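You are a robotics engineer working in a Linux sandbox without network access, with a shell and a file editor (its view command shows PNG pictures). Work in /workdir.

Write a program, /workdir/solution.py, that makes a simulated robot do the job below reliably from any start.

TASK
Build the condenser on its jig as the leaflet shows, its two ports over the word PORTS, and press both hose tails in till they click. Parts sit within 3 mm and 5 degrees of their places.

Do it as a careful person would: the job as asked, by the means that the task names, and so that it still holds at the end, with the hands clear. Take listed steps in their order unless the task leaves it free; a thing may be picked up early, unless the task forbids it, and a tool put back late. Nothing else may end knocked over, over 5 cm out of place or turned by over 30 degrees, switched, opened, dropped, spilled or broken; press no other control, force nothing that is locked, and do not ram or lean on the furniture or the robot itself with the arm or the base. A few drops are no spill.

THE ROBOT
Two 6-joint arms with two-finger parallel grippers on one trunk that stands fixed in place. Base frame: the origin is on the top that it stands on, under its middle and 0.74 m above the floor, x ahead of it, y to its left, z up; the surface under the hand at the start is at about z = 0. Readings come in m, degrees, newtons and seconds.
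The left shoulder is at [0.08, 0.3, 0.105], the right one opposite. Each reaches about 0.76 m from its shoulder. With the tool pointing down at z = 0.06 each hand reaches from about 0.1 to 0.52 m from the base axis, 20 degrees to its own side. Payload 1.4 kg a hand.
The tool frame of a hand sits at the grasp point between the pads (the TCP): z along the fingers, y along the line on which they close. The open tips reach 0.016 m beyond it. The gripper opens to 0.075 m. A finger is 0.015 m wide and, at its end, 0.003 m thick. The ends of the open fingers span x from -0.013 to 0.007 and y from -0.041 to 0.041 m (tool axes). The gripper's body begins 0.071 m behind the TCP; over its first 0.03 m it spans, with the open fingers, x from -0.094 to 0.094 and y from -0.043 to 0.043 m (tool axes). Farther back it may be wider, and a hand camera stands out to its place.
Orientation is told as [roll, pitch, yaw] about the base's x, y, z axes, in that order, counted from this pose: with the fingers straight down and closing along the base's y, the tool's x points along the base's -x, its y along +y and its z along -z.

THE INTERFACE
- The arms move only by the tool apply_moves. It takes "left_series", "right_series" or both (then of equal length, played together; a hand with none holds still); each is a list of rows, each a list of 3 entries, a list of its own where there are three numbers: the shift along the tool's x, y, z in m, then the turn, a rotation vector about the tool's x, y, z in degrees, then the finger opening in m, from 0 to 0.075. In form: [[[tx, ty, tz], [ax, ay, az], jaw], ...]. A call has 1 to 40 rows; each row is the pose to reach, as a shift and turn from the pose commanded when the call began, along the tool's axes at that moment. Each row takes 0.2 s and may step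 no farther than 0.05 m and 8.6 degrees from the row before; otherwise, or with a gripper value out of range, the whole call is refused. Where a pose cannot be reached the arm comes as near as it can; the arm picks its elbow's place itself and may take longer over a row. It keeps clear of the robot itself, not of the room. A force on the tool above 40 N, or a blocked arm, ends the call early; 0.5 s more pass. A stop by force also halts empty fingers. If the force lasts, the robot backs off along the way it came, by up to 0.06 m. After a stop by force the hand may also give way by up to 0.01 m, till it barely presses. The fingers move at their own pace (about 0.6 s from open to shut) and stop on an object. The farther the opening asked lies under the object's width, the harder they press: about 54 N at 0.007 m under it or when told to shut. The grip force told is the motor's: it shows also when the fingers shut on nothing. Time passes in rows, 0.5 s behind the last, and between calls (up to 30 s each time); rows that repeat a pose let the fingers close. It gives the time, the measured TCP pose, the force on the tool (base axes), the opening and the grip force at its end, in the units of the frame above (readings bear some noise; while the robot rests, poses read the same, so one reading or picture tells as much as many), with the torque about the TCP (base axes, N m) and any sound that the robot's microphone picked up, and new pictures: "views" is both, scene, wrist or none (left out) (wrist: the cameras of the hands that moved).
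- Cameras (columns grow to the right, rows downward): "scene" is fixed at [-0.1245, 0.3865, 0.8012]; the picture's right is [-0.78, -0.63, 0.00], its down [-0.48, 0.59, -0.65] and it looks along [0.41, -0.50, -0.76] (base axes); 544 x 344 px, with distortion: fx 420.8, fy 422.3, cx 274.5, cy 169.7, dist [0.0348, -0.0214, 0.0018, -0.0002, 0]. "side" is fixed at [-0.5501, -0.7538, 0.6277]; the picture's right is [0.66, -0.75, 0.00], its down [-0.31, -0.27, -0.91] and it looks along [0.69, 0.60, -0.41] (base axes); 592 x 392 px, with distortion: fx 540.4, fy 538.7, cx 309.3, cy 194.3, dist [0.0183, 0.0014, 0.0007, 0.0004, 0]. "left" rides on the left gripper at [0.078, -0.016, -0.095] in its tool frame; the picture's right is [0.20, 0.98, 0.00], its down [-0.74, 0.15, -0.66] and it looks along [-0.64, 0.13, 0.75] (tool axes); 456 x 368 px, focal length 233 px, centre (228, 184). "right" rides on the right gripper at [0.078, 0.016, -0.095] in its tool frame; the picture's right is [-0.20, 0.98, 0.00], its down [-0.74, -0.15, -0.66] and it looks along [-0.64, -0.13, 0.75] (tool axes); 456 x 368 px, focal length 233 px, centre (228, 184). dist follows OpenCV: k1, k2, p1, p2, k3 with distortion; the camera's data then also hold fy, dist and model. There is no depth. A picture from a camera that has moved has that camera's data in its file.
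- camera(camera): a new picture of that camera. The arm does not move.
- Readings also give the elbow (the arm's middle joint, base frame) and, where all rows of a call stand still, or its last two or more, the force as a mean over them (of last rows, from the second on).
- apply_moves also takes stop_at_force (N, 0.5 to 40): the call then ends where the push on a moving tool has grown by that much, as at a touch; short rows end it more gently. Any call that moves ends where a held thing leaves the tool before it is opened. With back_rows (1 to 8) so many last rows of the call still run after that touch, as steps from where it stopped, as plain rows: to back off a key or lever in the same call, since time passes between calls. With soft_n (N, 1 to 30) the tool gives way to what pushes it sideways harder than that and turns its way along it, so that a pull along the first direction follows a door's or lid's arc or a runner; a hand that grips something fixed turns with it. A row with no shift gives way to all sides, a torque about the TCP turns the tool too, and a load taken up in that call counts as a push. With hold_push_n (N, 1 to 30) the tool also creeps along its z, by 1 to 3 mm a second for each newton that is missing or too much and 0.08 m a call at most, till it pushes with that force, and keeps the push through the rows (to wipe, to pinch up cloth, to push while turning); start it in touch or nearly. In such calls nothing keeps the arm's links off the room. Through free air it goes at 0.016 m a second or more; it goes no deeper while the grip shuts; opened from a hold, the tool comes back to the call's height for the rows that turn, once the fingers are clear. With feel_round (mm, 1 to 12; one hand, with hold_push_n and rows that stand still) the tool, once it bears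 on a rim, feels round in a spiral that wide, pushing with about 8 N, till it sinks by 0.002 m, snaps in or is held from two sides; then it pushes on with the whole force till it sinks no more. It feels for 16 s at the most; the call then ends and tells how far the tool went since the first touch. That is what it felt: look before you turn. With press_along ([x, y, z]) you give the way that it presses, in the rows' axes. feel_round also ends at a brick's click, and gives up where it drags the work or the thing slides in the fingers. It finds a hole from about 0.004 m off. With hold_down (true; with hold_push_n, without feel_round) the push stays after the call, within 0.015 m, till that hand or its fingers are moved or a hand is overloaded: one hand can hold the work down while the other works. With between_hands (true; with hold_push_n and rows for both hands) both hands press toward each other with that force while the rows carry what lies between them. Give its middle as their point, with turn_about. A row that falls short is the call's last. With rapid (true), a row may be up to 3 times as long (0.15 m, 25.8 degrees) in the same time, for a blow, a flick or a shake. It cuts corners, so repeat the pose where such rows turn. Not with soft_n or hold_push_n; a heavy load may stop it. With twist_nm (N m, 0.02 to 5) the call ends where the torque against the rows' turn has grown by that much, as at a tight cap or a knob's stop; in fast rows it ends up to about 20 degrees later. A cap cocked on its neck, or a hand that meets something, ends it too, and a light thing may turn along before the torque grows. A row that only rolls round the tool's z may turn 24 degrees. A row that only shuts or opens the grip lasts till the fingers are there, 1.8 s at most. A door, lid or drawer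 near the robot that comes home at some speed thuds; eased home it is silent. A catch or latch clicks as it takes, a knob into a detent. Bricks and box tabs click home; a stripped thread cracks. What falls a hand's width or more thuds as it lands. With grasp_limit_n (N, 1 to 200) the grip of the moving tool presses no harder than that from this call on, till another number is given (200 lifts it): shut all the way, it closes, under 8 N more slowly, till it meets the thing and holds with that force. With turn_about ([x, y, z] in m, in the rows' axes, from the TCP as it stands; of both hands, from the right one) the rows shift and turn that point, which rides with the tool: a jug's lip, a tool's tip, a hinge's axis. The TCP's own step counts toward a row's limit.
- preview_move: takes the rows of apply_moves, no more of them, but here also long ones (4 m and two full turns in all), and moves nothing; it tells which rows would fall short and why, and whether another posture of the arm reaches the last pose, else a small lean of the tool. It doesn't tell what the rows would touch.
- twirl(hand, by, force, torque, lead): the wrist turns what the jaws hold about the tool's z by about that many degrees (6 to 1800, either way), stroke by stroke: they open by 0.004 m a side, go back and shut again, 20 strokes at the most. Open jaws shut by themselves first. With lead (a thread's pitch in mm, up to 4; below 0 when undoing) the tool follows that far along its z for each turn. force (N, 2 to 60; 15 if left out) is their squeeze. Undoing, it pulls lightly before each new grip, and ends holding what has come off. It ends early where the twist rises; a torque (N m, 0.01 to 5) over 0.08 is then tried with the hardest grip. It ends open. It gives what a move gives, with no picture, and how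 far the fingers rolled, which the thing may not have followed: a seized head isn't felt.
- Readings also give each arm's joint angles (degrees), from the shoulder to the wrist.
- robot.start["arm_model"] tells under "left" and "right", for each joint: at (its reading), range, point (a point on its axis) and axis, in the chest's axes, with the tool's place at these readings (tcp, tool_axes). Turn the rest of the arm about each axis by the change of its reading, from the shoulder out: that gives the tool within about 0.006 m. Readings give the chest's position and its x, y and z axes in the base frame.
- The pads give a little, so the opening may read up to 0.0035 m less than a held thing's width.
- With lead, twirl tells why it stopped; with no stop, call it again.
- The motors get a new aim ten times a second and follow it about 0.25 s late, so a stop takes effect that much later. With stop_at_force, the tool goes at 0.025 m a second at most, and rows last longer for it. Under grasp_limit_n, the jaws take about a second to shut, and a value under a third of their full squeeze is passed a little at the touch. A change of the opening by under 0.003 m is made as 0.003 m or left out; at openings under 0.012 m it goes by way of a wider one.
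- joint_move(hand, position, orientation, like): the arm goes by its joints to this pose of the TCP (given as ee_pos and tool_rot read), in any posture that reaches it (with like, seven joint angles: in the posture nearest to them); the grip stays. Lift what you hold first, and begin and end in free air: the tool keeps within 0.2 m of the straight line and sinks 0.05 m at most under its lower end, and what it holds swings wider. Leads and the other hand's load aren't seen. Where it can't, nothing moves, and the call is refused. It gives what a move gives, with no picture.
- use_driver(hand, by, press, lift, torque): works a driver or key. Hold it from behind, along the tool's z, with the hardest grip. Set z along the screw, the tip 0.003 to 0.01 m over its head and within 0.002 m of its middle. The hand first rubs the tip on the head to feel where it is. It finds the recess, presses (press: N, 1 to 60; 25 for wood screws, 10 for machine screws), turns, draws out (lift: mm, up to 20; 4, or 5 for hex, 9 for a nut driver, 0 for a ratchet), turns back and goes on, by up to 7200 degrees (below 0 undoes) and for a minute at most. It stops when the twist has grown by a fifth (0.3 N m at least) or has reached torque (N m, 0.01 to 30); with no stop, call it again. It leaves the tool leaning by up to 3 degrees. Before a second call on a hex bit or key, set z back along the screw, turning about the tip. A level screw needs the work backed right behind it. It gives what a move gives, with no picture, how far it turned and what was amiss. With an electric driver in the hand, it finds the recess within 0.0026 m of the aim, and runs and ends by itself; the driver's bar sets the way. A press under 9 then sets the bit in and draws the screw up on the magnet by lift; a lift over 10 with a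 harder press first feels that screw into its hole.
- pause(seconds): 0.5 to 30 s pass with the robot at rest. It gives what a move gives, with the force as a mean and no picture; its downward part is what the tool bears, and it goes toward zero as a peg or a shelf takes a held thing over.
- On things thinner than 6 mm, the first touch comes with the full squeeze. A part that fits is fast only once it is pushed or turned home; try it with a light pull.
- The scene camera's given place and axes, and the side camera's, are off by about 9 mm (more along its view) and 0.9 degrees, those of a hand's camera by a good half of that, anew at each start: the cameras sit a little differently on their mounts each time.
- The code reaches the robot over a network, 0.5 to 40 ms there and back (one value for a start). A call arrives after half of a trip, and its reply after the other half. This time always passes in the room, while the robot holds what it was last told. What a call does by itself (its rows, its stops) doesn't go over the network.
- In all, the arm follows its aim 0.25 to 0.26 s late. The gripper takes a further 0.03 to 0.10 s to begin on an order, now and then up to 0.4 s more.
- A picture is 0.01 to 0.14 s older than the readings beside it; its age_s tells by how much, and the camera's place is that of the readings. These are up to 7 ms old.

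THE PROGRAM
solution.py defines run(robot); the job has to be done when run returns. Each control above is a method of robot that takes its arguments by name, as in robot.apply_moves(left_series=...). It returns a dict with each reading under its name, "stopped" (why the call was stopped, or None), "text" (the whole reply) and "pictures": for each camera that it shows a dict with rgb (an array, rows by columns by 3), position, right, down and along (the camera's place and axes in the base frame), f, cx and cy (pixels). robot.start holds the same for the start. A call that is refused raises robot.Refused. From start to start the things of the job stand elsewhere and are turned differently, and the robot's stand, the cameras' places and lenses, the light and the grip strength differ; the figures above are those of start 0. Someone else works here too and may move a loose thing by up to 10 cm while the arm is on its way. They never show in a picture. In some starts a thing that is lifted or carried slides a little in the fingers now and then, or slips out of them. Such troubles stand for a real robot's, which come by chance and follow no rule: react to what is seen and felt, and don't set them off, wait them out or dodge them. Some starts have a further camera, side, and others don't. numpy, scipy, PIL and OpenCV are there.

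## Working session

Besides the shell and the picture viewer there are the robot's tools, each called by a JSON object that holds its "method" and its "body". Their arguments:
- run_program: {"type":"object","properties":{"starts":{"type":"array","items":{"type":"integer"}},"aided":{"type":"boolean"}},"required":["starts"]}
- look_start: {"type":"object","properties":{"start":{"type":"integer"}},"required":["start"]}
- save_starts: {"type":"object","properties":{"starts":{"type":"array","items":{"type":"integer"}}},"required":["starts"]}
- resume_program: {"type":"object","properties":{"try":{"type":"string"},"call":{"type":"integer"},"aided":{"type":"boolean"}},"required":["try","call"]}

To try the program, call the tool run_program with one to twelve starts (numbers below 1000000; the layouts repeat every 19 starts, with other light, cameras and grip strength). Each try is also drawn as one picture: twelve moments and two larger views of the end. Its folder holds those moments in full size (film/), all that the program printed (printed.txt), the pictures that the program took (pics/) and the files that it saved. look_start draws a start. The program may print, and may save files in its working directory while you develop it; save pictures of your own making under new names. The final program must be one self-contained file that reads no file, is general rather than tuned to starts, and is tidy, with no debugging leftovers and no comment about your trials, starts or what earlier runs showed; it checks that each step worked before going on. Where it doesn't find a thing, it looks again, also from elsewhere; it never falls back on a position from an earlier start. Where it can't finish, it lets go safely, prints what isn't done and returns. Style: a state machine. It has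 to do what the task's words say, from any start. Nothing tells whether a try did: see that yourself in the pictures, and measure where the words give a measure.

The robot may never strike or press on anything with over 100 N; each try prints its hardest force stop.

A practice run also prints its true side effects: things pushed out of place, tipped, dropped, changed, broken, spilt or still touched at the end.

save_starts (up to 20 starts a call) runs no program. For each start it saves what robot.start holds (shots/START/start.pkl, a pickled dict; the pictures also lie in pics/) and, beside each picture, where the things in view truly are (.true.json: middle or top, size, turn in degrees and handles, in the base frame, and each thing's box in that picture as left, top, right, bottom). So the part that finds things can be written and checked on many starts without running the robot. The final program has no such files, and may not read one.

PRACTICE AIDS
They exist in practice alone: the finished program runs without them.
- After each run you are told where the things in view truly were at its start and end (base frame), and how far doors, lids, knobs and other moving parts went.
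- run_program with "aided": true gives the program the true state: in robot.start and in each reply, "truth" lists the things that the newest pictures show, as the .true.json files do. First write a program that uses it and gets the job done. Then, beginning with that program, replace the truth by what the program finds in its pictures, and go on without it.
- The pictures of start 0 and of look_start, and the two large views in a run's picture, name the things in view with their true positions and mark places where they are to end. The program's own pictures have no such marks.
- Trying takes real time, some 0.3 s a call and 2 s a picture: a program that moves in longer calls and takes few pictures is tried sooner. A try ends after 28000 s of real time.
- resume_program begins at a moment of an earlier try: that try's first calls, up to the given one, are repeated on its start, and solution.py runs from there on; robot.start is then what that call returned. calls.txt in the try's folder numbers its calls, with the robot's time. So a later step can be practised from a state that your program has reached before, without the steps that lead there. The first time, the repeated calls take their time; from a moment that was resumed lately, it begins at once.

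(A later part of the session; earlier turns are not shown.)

```bash
cd /workdir && ls -la . src runs && cat build.py && wc -l src/*.py
```

```text
.:
total 124
drwxr-xr-x  9 agent agent  4096 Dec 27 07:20 .
drwxr-xr-x 22 root  root   4096 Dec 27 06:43 ..
drwxr-xr-x  2 agent agent  4096 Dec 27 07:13 __pycache__
-rw-r--r--  1 agent agent  3734 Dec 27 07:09 ba.py
-rw-r--r--  1 agent agent   147 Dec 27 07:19 build.py
-rw-r--r--  1 agent agent   470 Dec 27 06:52 chk.py
-rw-r--r--  1 agent agent 23012 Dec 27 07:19 core.py
-rw-r--r--  1 agent agent  2377 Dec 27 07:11 dev.py
-rw-r--r--  1 agent agent  2654 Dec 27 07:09 fitm.py
-rw-r--r--  1 agent agent  1609 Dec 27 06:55 kin.py
-rw-r--r--  1 agent agent   660 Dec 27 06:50 lay.py
-rw-r--r--  1 agent agent   768 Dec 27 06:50 mont.py
-rw-r--r--  1 agent agent  4289 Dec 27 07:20 opt_survey.py
drwxr-xr-x  2 agent agent  4096 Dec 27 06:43 pics
drwxr-xr-x  7 agent agent  4096 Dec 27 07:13 runs
-rw-r--r--  1 agent agent  2133 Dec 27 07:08 sfm.py
drwxr-xr-x 21 agent agent  4096 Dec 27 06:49 shots
-rw-r--r--  1 agent agent  1218 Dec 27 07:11 solution.py
drwxr-xr-x  2 agent agent  4096 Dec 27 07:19 src
drwxr-xr-x  3 agent agent  4096 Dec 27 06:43 start0
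-rw-r--r--  1 agent agent   748 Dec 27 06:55 t1.py
-rw-r--r--  1 agent agent  1492 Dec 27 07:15 t2.py
-rw-r--r--  1 agent agent   760 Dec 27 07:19 t3.py
drwxr-xr-x  2 agent agent  4096 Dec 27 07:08 v

runs:
total 28
drwxr-xr-x 7 agent agent 4096 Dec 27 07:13 .
drwxr-xr-x 9 agent agent 4096 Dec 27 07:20 ..
drwxr-xr-x 3 agent agent 4096 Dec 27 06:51 002_start1
drwxr-xr-x 4 agent agent 4096 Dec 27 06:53 003_start0
drwxr-xr-x 4 agent agent 4096 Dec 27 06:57 004_start0
drwxr-xr-x 4 agent agent 4096 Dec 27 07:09 005_start1
drwxr-xr-x 4 agent agent 4096 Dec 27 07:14 006_start1

src:
total 36
drwxr-xr-x 2 agent agent  4096 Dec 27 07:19 .
drwxr-xr-x 9 agent agent  4096 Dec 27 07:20 ..
-rw-r--r-- 1 agent agent  3205 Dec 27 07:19 p0_head.py
-rw-r--r-- 1 agent agent  6904 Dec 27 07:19 p1_solids.py
-rw-r--r-- 1 agent agent 12905 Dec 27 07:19 p3_arm.py
import glob,sys
src=''.join(open(f).read() for f in sorted(glob.glob('/workdir/src/p*.py')))
open('/workdir/core.py','w').write(src.rstrip()+'\n')
  102 src/p0_head.py
  145 src/p1_solids.py
  263 src/p3_arm.py
  510 total
```

```bash
cd /workdir && cat src/p0_head.py src/p1_solids.py
```

```text
"""Builds the tube condenser on its jig with two arms and their hand cameras.

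The readings of the arms are off by degrees, so the program first calibrates
both arms against the room with their own cameras.  Every part is then found by
its colour, measured by fitting its outline, gripped, and aligned with its seat
while both hand cameras watch.  A state machine runs the steps of the leaflet,
checks each one and goes back where one fails.
"""
import itertools

import cv2
import numpy as np
from scipy import ndimage, sparse
from scipy.sparse.csgraph import connected_components
from scipy.spatial import ConvexHull, cKDTree
from scipy.spatial.transform import Rotation

MM = 0.001
DEG = np.pi / 180
EX, EY, EZ = np.eye(3)


class Trouble(Exception):
    """A step did not work; the state machine decides how to go on."""


# ---------------------------------------------------------------- geometry

def unit(v):
    return v / np.maximum(np.linalg.norm(v, axis=-1, keepdims=True), 1e-12)


def wrap(angle, period=2 * np.pi):
    return (angle + period / 2) % period - period / 2


def turn(vector):
    """Rotation matrices for rotation vectors."""
    vector = np.asarray(vector, float)
    return Rotation.from_rotvec(vector.reshape(-1, 3)).as_matrix().reshape(vector.shape + (3,))


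def pose(place=(0, 0, 0), axes=np.eye(3)):
    place, axes = np.asarray(place, float), np.asarray(axes, float)
    out = np.zeros(np.broadcast_shapes(place.shape[:-1], axes.shape[:-2]) + (4, 4))
    out[..., :3, :3], out[..., :3, 3], out[..., 3, 3] = axes, place, 1
    return out


def spin(angle, axis=EZ):
    return pose(axes=turn(np.multiply.outer(angle, axis)))


def inverse(frame):
    axes = np.swapaxes(frame[..., :3, :3], -1, -2)
    return pose(-(axes @ frame[..., :3, 3:])[..., 0], axes)


def carry(frame, points):
    """Points given in a frame, told in the frame's parent."""
    return points @ np.swapaxes(frame[..., :3, :3], -1, -2) + (
        frame[..., None, :3, 3] if np.ndim(points) > 1 else frame[..., :3, 3])


def offset(frame, origin):
    """Shift and rotation vector (parent's axes) that take origin to frame."""
    return np.r_[frame[:3, 3] - origin[:3, 3],
                 Rotation.from_matrix(frame[:3, :3] @ origin[:3, :3].T).as_rotvec()]


def nudged(frame, step):
    """The frame shifted and turned about its own origin, in its parent's axes."""
    step = np.asarray(step, float)
    return pose(frame[:3, 3] + step[..., :3], turn(step[..., 3:]) @ frame[:3, :3])


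def shifted(frame, shift):
    return pose(shift) @ frame


def squared(axes):
    left, _, right = np.linalg.svd(axes)
    return left @ right


def heading(vector):
    return np.arctan2(vector[1], vector[0])


def angle_about(axis, start, end):
    return np.arctan2(np.cross(start, end) @ axis,
                      np.sum(start * end, -1) - (start @ axis) * (end @ axis))


def pointing(azimuth, tilt, roll=0.0):
    """Tool pose that leans from straight down toward an azimuth.

    With a positive tilt the hand's camera is below the fingers, with a negative
    one it is above them and the fingers point the other way."""
    return spin(azimuth) @ spin(np.pi - np.asarray(tilt), EY) @ spin(roll)


# ------------------------------------------------------------------ solids

class Block:
    """A convex solid given by its corners."""

    def __init__(self, corners, bright=False):
        self.corners = np.asarray(corners, float)
        self.bright = bright
        planes = ConvexHull(self.corners).equations
        self.planes = planes[np.unique(planes.round(5) + 0.0, axis=0, return_index=True)[1]]
        on = np.abs(self.corners @ self.planes[:, :3].T + self.planes[:, 3]) < 1e-6
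        self.edges = [(a, b, np.flatnonzero(on[a] & on[b]))
                      for a, b in itertools.combinations(range(len(on)), 2)
                      if (on[a] & on[b]).sum() == 2]

    @classmethod
    def box(cls, xs, ys, zs, bright=False):
        return cls(list(itertools.product(xs, ys, zs)), bright)

    def gap(self, points):
        return (points @ self.planes[:, :3].T + self.planes[:, 3]).max(-1)

    def skin(self, spacing):
        """Points along the edges."""
        ends = [(self.corners[a], self.corners[b]) for a, b, _ in self.edges]
        return np.concatenate([np.linspace(a, b, int(np.linalg.norm(b - a) / spacing) + 2)
                               for a, b in ends])

    def hit(self, eye, rays):
        """How far along each ray the solid is met."""
        slope = rays @ self.planes[:, :3].T
        reach = -(self.planes[:, :3] @ eye + self.planes[:, 3]) / np.where(slope == 0, 1e-12, slope)
        enter = np.where(slope < 0, reach, -np.inf).max(1)
        leave = np.where(slope >= 0, reach, np.inf).min(1)
        return np.where((enter <= leave) & (enter > 0), enter, np.inf)

    def outline(self, eye, spacing):
        """Points and tangents of the edges that face the eye."""
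        facing = self.planes[:, :3] @ eye + self.planes[:, 3] > 0
        return [stroke(self.corners[a], self.corners[b], spacing)
                for a, b, faces in self.edges if facing[faces].any()]


class Lathe:
    """A turned solid: a profile of (radius, height) pairs round the z of a frame.

    Its visible rims are the profile's points, unless others are named; holes
    are (x, y, radius) of bores through its flat faces."""

    def __init__(self, profile, frame=np.eye(4), bright=True, rims=None, holes=()):
        self.profile = np.asarray(profile, float)
        self.frame, self.back, self.bright, self.holes = frame, inverse(frame), bright, holes
        self.rims = [(0, 0, r, z) for r, z in (profile if rims is None else rims) if r > 0]
        self.radius = self.profile[:, 0].max()
        self.low, self.high = self.profile[:, 1].min(), self.profile[:, 1].max()
        self.rims += [(x, y, r, z) for x, y, r in holes for z in (self.low, self.high)]

    def gap(self, points):
        local = carry(self.back, points)
        side = np.hypot(local[..., 0], local[..., 1]) - self.radius
        end = np.abs(local[..., 2] - (self.low + self.high) / 2) - (self.high - self.low) / 2
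        return np.hypot(np.maximum(side, 0), np.maximum(end, 0)) + np.minimum(np.maximum(side, end), 0)

    def skin(self, spacing):
        heights = np.linspace(self.low, self.high, int((self.high - self.low) / spacing / 2) + 2)
        return carry(self.frame, np.concatenate(
            [ring(0, 0, self.radius, z, spacing)[0] for z in heights]))

    def hit(self, eye, rays):
        eye, rays = carry(self.back, eye), rays @ self.frame[:3, :3]
        nearest = np.full(len(rays), np.inf)
        for (r0, z0), (r1, z1) in zip(self.profile, self.profile[1:]):
            if z0 == z1:
                reach = (z0 - eye[2]) / np.where(rays[:, 2] == 0, 1e-12, rays[:, 2])
                x, y = (eye[:2] + reach[:, None] * rays[:, :2]).T
                inside = np.abs(np.hypot(x, y) - (r0 + r1) / 2) <= abs(r1 - r0) / 2
                for hx, hy, radius in self.holes:
                    inside &= np.hypot(x - hx, y - hy) > radius
                found = [(reach, inside)]
            else:
                flare = (r1 - r0) / (z1 - z0)
                at_eye = r0 + flare * (eye[2] - z0)
                a = rays[:, 0] ** 2 + rays[:, 1] ** 2 - (flare * rays[:, 2]) ** 2 + 1e-14
                b = rays[:, :2] @ eye[:2] - at_eye * flare * rays[:, 2]
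                square = b * b - a * (eye[:2] @ eye[:2] - at_eye ** 2)
                root = np.sqrt(np.maximum(square, 0))
                found = [(reach, (square > 0) & (np.abs(eye[2] + reach * rays[:, 2] - (z0 + z1) / 2)
                                                 <= abs(z1 - z0) / 2))
                         for reach in ((-b - root) / a, (-b + root) / a)]
            for reach, inside in found:
                nearest = np.where(inside & (reach > 0), np.minimum(reach, nearest), nearest)
        return nearest

    def outline(self, eye, spacing):
        """Points and tangents of the rims and of the flanks' silhouettes."""
        eye = carry(self.back, eye)
        lines = [ring(*rim, spacing) for rim in self.rims]
        for (r0, z0), (r1, z1) in zip(self.profile, self.profile[1:]):
            if z1 > z0:
                cosine = (r0 + (r1 - r0) / (z1 - z0) * (eye[2] - z0)) / max(np.hypot(*eye[:2]), 1e-9)
                for angle in heading(eye) + np.array([-1, 1]) * np.arccos(cosine) if abs(cosine) < 1 else ():
                    out = np.array([np.cos(angle), np.sin(angle), 0])
                    lines.append(stroke(r0 * out + z0 * EZ, r1 * out + z1 * EZ, spacing))
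        return [(carry(self.frame, points), tangents @ self.frame[:3, :3].T) for points, tangents in lines]


def stroke(start, end, spacing):
    count = max(int(np.linalg.norm(end - start) / spacing), 1)
    along = (np.arange(count)[:, None] + 0.5) / count
    return start + along * (end - start), np.tile(unit(end - start), (count, 1))


def ring(x, y, radius, z, spacing):
    angle = np.linspace(0, 2 * np.pi, max(int(2 * np.pi * radius / spacing), 8), endpoint=False)
    cos, sin = np.cos(angle), np.sin(angle)
    return (np.c_[x + radius * cos, y + radius * sin, np.full(len(angle), z)],
            np.c_[-sin, cos, 0 * angle])


def pipe(outer, inner, low, high, frame=np.eye(4)):
    return Lathe([(inner, low), (outer, low), (outer, high), (inner, high), (inner, low)], frame,
                 rims=[(inner, low), (outer, low), (outer, high), (inner, high)])


class Body:
    """Solids that move together, with their pose in the base frame."""

    def __init__(self, kind, solids, frame):
        self.kind, self.solids, self.frame = kind, solids, frame

    def at(self, frame):
        return Body(self.kind, self.solids, frame)

    @property
    def place(self):
        return self.frame[:3, 3]

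    def gap(self, points):
        local = carry(inverse(self.frame), points)
        return np.min([solid.gap(local) for solid in self.solids], axis=0)

    def skin(self, spacing=8 * MM):
        return carry(self.frame, np.concatenate([solid.skin(spacing) for solid in self.solids]))
```

```bash
cd /workdir && cat src/p3_arm.py
```

```text
# -------------------------------------------------------------------- arms

JOINTS = [0, 1, 3, 4, 5, 6]
OPEN = 0.075
ROLL_AXIS = np.array([-0.044, 0, 0])      # a point on the wrist's roll axis, tool frame
# A finger's sections: height along the tool, its back edge, its thickness.
FINGER = np.array([(16, -4, 3), (0, -17, 6), (-20, -40, 13), (-35, -61, 20),
                   (-45, -95, 24), (-56, -95, 25)]) * MM
# Masses (kg) of the links beyond the shoulder, and how the joints give (rad per N m).
LINK_MASSES = np.array([1.1, 0.7, 0.45, 0.4, 0.65])
JOINT_GIVE = np.array([0, 0.05, 0.04, 0.2, 0.5, 0.1]) * DEG
BASE_PLAY = 0.14 * DEG


def hand_solids(opening):
    """The gripper without its camera, in the tool frame."""
    solids = [Block.box((-0.094, 0.005), (-0.043, 0.043), (-0.082, -0.066))]
    for side, rack in ((1, (-0.04, 0.005)), (-1, (-0.094, -0.048))):
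        pad = side * opening / 2
        for sections in zip(FINGER, FINGER[1:]):
            solids.append(Block([(x, pad + side * y, z) for z, back, thick in sections
                                 for x in (back, 0.005) for y in (0, thick)]))
        solids.append(Block.box((-0.094, 0.005), (pad, pad + side * 0.025), (-0.066, -0.056)))
        solids.append(Block.box(rack, (pad, pad - side * 0.04), (-0.066, -0.056)))
    return solids


class Chain:
    """The ideal joints of one arm, as the start's arm model gives them."""

    def __init__(self, model, chest):
        self.home = np.array(model["at"])[JOINTS] * DEG
        self.limits = np.array(model["range"])[JOINTS] * DEG
        self.points = np.array(model["point"])[JOINTS] + chest
        self.axes = unit(np.array(model["axis"])[JOINTS])
        self.home_tool = pose(model["tcp"] + chest, squared(np.array(model["tool_axes"]).T))
        self.wrist = self.points[5] + self.axes[5] * ((self.points[4] - self.points[5]) @ self.axes[5])

    def links(self, q):
        """How each link has moved from its place at the start: (..., 6, 4, 4)."""
        axes = turn((q - self.home)[..., None] * self.axes)
        moves = pose(self.points - (axes @ self.points[..., None])[..., 0], axes)
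        for joint in range(1, 6):
            moves[..., joint, :, :] = moves[..., joint - 1, :, :] @ moves[..., joint, :, :]
        return moves

    def tool(self, q):
        return self.links(q)[..., 5, :, :] @ self.home_tool

    def hinges(self, q):
        """A point on each joint's axis, and the axis."""
        links = self.links(q)
        return ((links[..., :3, :3] @ self.points[..., None])[..., 0] + links[..., :3, 3],
                (links[..., :3, :3] @ self.axes[..., None])[..., 0])

    def solve(self, tool):
        """Joint angles for tool poses; NaN where the arm is too short."""
        upright, pitch, _, _, yaw, roll = self.axes
        foot, shoulder, elbow, knuckle = self.points[:4]
        move = tool @ inverse(self.home_tool)
        wrist = carry(move, self.wrist)
        swing = angle_about(upright, self.wrist - foot, wrist - foot)
        unswing = turn(-np.multiply.outer(swing, upright))
        axes = unswing @ move[..., :3, :3]
        wrist = foot + (unswing @ (wrist - foot)[..., None])[..., 0]
        lever = pitch @ np.cross(yaw, roll)
        side = np.arcsin(np.clip(axes @ roll @ pitch / lever, -1, 1)) - np.arctan(pitch @ roll / lever)
        sideways = turn(np.multiply.outer(side, yaw))
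        dip = angle_about(pitch, sideways @ roll, axes @ roll)
        dipped = turn(np.multiply.outer(dip, pitch))
        twist = angle_about(roll, yaw, np.swapaxes(dipped @ sideways, -1, -2) @ axes @ yaw)
        reach = wrist - dipped @ (self.wrist - knuckle) - shoulder
        upper, fore = elbow - shoulder, knuckle - elbow
        cosine = (np.sum(reach ** 2, -1) - upper @ upper - fore @ fore) / (
            2 * np.linalg.norm(upper) * np.linalg.norm(fore))
        fold = np.arccos(np.clip(cosine, -1, 1)) - angle_about(pitch, upper, fore)
        lift = angle_about(pitch, upper + turn(np.multiply.outer(fold, pitch)) @ fore, reach)
        q = wrap(self.home + np.stack([swing, lift, fold, dip - lift - fold, side, twist], -1))
        return np.where(np.abs(cosine)[..., None] < 1, q, np.nan)

    def slack(self, q):
        """Distance to the nearest joint limit."""
        return np.nan_to_num(np.minimum(q - self.limits[:, 0], self.limits[:, 1] - q).min(-1), nan=-1)

    def weight(self, q):
        """Torque of the arm's own weight on each joint."""
        points, axes = self.hinges(q)
        hand = carry(self.tool(q), np.array([-0.035, 0, -0.09]))
        centres = np.stack([points[..., 1:3, :].mean(-2), points[..., 2:4, :].mean(-2),
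                            points[..., 4, :], points[..., 5, :], hand], -2)
        moments = np.cross(centres[..., None, :, :] - points[..., None, :], -9.81 * EZ)
        borne = LINK_MASSES * (np.arange(1, 6) >= np.arange(6)[:, None])
        return np.sum(np.sum(moments * borne[..., None], -2) * axes, -1)


class Arm:
    """One arm: where it truly is, what room it takes, and how it is driven.

    Joint angles q are always as the motors read them; poses are true ones."""

    def __init__(self, robot, side):
        self.robot, self.side = robot, side
        self.chain = Chain(robot.start["arm_model"][side], np.array(robot.start["chest position"]))
        self.zero, self.give, self.play = np.zeros(6), JOINT_GIVE.copy(), 0.0
        self.q = self.chain.home.copy()
        self.note(robot.start)
        self.command, self.jaw, self.load = self.q.copy(), OPEN, None
        self.told_mount = inverse(self.chain.tool(self.q)) @ told_pose(robot.start["pictures"][side])
        self.mount = self.told_mount.copy()
        self.shapes = {}

    # Where it is.

    def note(self, reply):
        def told(name):
            return reply[f"{self.side}_{name}"]
        axes = Rotation.from_euler("xyz", told("tool_rot"), degrees=True).as_matrix()
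        q = self.chain.solve(pose(told("ee_pos"), axes @ np.diag([-1.0, 1, -1])))
        coarse = np.array(told("joint angles"))[JOINTS] * DEG
        q = q if np.all(np.abs(q - coarse) < 0.5 * DEG) else coarse
        self.play = np.clip(self.play - (q[0] - self.q[0]), -BASE_PLAY, BASE_PLAY)
        self.q, self.width, self.force = q, told("grip_width"), np.array(told("force"))
        self.reply = reply

    def bent(self, q):
        return q + self.zero + self.give * self.chain.weight(q)

    def true_joints(self):
        return self.bent(self.q) + self.play * np.eye(6)[0]

    @property
    def tool(self):
        return self.chain.tool(self.true_joints())

    def solve(self, tool):
        """Readings that put the tool truly at these poses; NaN out of reach."""
        q = self.chain.solve(tool)
        guess = np.nan_to_num(q) - self.zero
        return q - (self.bent(guess) - guess)

    # What room it takes.

    def shape(self, opening):
        """The hand's solids and points on them, in the tool frame."""
        key = round(opening * 500)
        if key not in self.shapes:
            solids = hand_solids(key / 500)
            lens = self.told_mount
            cube = Block.box((-0.013, 0.013), (-0.013, 0.013), (-0.024, 0.0))
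            stalk = np.linspace(ROLL_AXIS - 0.103 * EZ, lens[:3, 3] - 0.01 * lens[:3, 2], 18)
            skin = np.concatenate([solid.skin(9 * MM) for solid in solids]
                                  + [carry(lens, cube.skin(13 * MM)), stalk + 5 * MM * EZ])
            skin = skin[np.unique((skin / (4 * MM)).round(), axis=0, return_index=True)[1]]
            self.shapes[key] = solids, skin
        return self.shapes[key]

    def hand(self):
        return Body("hand", self.shape(self.width)[0], self.tool)

    def balls(self, q):
        """Centres (..., n, 3) and radii of spheres that cover the arm up to the gripper."""
        q = q + self.zero
        points, axes = self.chain.hinges(q)
        shoulder, elbow, knuckle, motor = np.moveaxis(points[..., 1:5, :], -2, 0)
        tool = self.chain.tool(q)
        wrist = carry(self.chain.links(q)[..., 5, :, :], self.chain.wrist)
        bend = elbow + 0.05 * np.cross(unit(knuckle - elbow), axes[..., 2, :])
        balls = [(shoulder + k / 4 * (elbow - shoulder), 0.05) for k in range(5)]
        balls += [(bend + k / 5 * (knuckle - bend), 0.045) for k in range(6)]
        balls += [(wrist + 0.065 * unit(motor - wrist), 0.042), (wrist, 0.04)]
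        balls += [(carry(tool, ROLL_AXIS + z * EZ), 0.035) for z in (-0.13, -0.1)]
        return np.stack([centre for centre, _ in balls], -2), np.array([radius for _, radius in balls])

    def cloud(self, q, opening, load):
        """Points (..., n, 3) on the hand and its load (a body in the tool frame)."""
        skin = self.shape(opening)[1]
        if load is not None:
            skin = np.concatenate([skin, load.skin()])
        return carry(self.chain.tool(q + self.zero), skin)

    # How it is driven.

    def drive(self, waypoints, **options):
        """Commands these joint angles, one a row; tells whether all were played."""
        for first in range(0, len(waypoints), 40):
            batch = np.asarray(waypoints[first:first + 40])
            steps = inverse(self.chain.tool(self.command)) @ self.chain.tool(batch)
            turns = Rotation.from_matrix(steps[:, :3, :3]).as_rotvec(degrees=True)
            rows = [[step[:3, 3].tolist(), vector.tolist(), self.jaw] for step, vector in zip(steps, turns)]
            self.note(self.robot.apply_moves(**{self.side + "_series": rows}, **options))
            if self.reply["stopped"] or "hand out of reach" in self.reply["text"]:
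                self.command = self.q.copy()
                return False
            self.command = batch[-1].copy()
        return True

    def sweep(self, goal):
        """Goes by the joints, easing in and out."""
        tools = self.chain.tool(np.linspace(self.command, goal, 21))
        steps = np.array([offset(b, a) for a, b in zip(tools, tools[1:])])
        rows = 20 * max(np.linalg.norm(steps[:, :3], axis=1).max() / 0.027,
                        np.linalg.norm(steps[:, 3:], axis=1).max() / (5 * DEG))
        ease = (1 - np.cos(np.linspace(0, np.pi, int(rows) + 3)[1:, None])) / 2
        if not self.drive(self.command + ease * (goal - self.command)):
            raise Trouble(f"the {self.side} arm was stopped on its way")

    def line(self, tool, pace):
        """Joint angles along the straight way from here to a pose, one a row."""
        start = self.tool
        step = offset(tool, start)
        rows = int(max(np.linalg.norm(step[:3]) / pace, np.linalg.norm(step[3:]) / (4 * DEG))) + 1
        way = self.solve(nudged(start, np.linspace(0, 1, rows + 1)[1:, None] * step))
        if self.chain.slack(way).min() < 0.3 * DEG:
            raise Trouble(f"the {self.side} arm cannot reach")
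        return way

    def glide(self, tool, pace=0.012, **options):
        """Goes straight to a pose; the command leads by the joints' friction."""
        way = self.line(tool, pace)
        moves = np.diff(way, axis=0, prepend=[self.q])
        lead, command = self.command - self.q, []
        for goal, move in zip(way, moves):
            blend = np.minimum(np.abs(move) / (0.25 * DEG), 1)
            lead = lead + blend * (np.sign(move) * FRICTION - lead)
            command.append(goal + lead)
        return self.drive(self.within_limits(command), **options)

    def within_limits(self, q):
        return np.clip(q, self.chain.limits[:, 0] + 0.3 * DEG, self.chain.limits[:, 1] - 0.3 * DEG)

    def settle(self, tool, near=0.7 * MM, tries=6):
        """Works against the joints' friction till the tool is at the pose."""
        goal = self.solve(tool)
        if self.chain.slack(goal) < 0:
            raise Trouble(f"the {self.side} arm cannot reach")
        for _ in range(tries):
            miss = offset(tool, self.tool)
            if np.linalg.norm(miss[:3]) < near and np.linalg.norm(miss[3:]) < near / 0.1:
                break
            error = goal - self.q - self.play * np.eye(6)[0]
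            lead = self.command - self.q
            idle = np.maximum(FRICTION - lead * np.sign(error), 0) * (np.abs(error) > 0.08 * DEG)
            push = np.clip(0.8 * error + 0.8 * idle * np.sign(error), -2 * DEG, 2 * DEG)
            command = self.q + np.clip(lead + push, -3 * DEG, 3 * DEG)
            self.drive([self.within_limits(command)] * 2)

    def grip(self, opening, **options):
        self.jaw = float(np.clip(opening, 0, OPEN))
        self.drive([self.command] * 5, **options)

    def look(self):
        """A picture taken at rest."""
        self.drive([self.command])
        return View(self, self.robot.camera(camera=self.side)["pictures"][self.side])


FRICTION = np.array([0.3, 0.42, 0.65, 0.55, 0.38, 0.38]) * DEG


def told_pose(picture):
    return pose(picture["position"], squared(np.c_[picture["right"], picture["down"], picture["along"]]))
```

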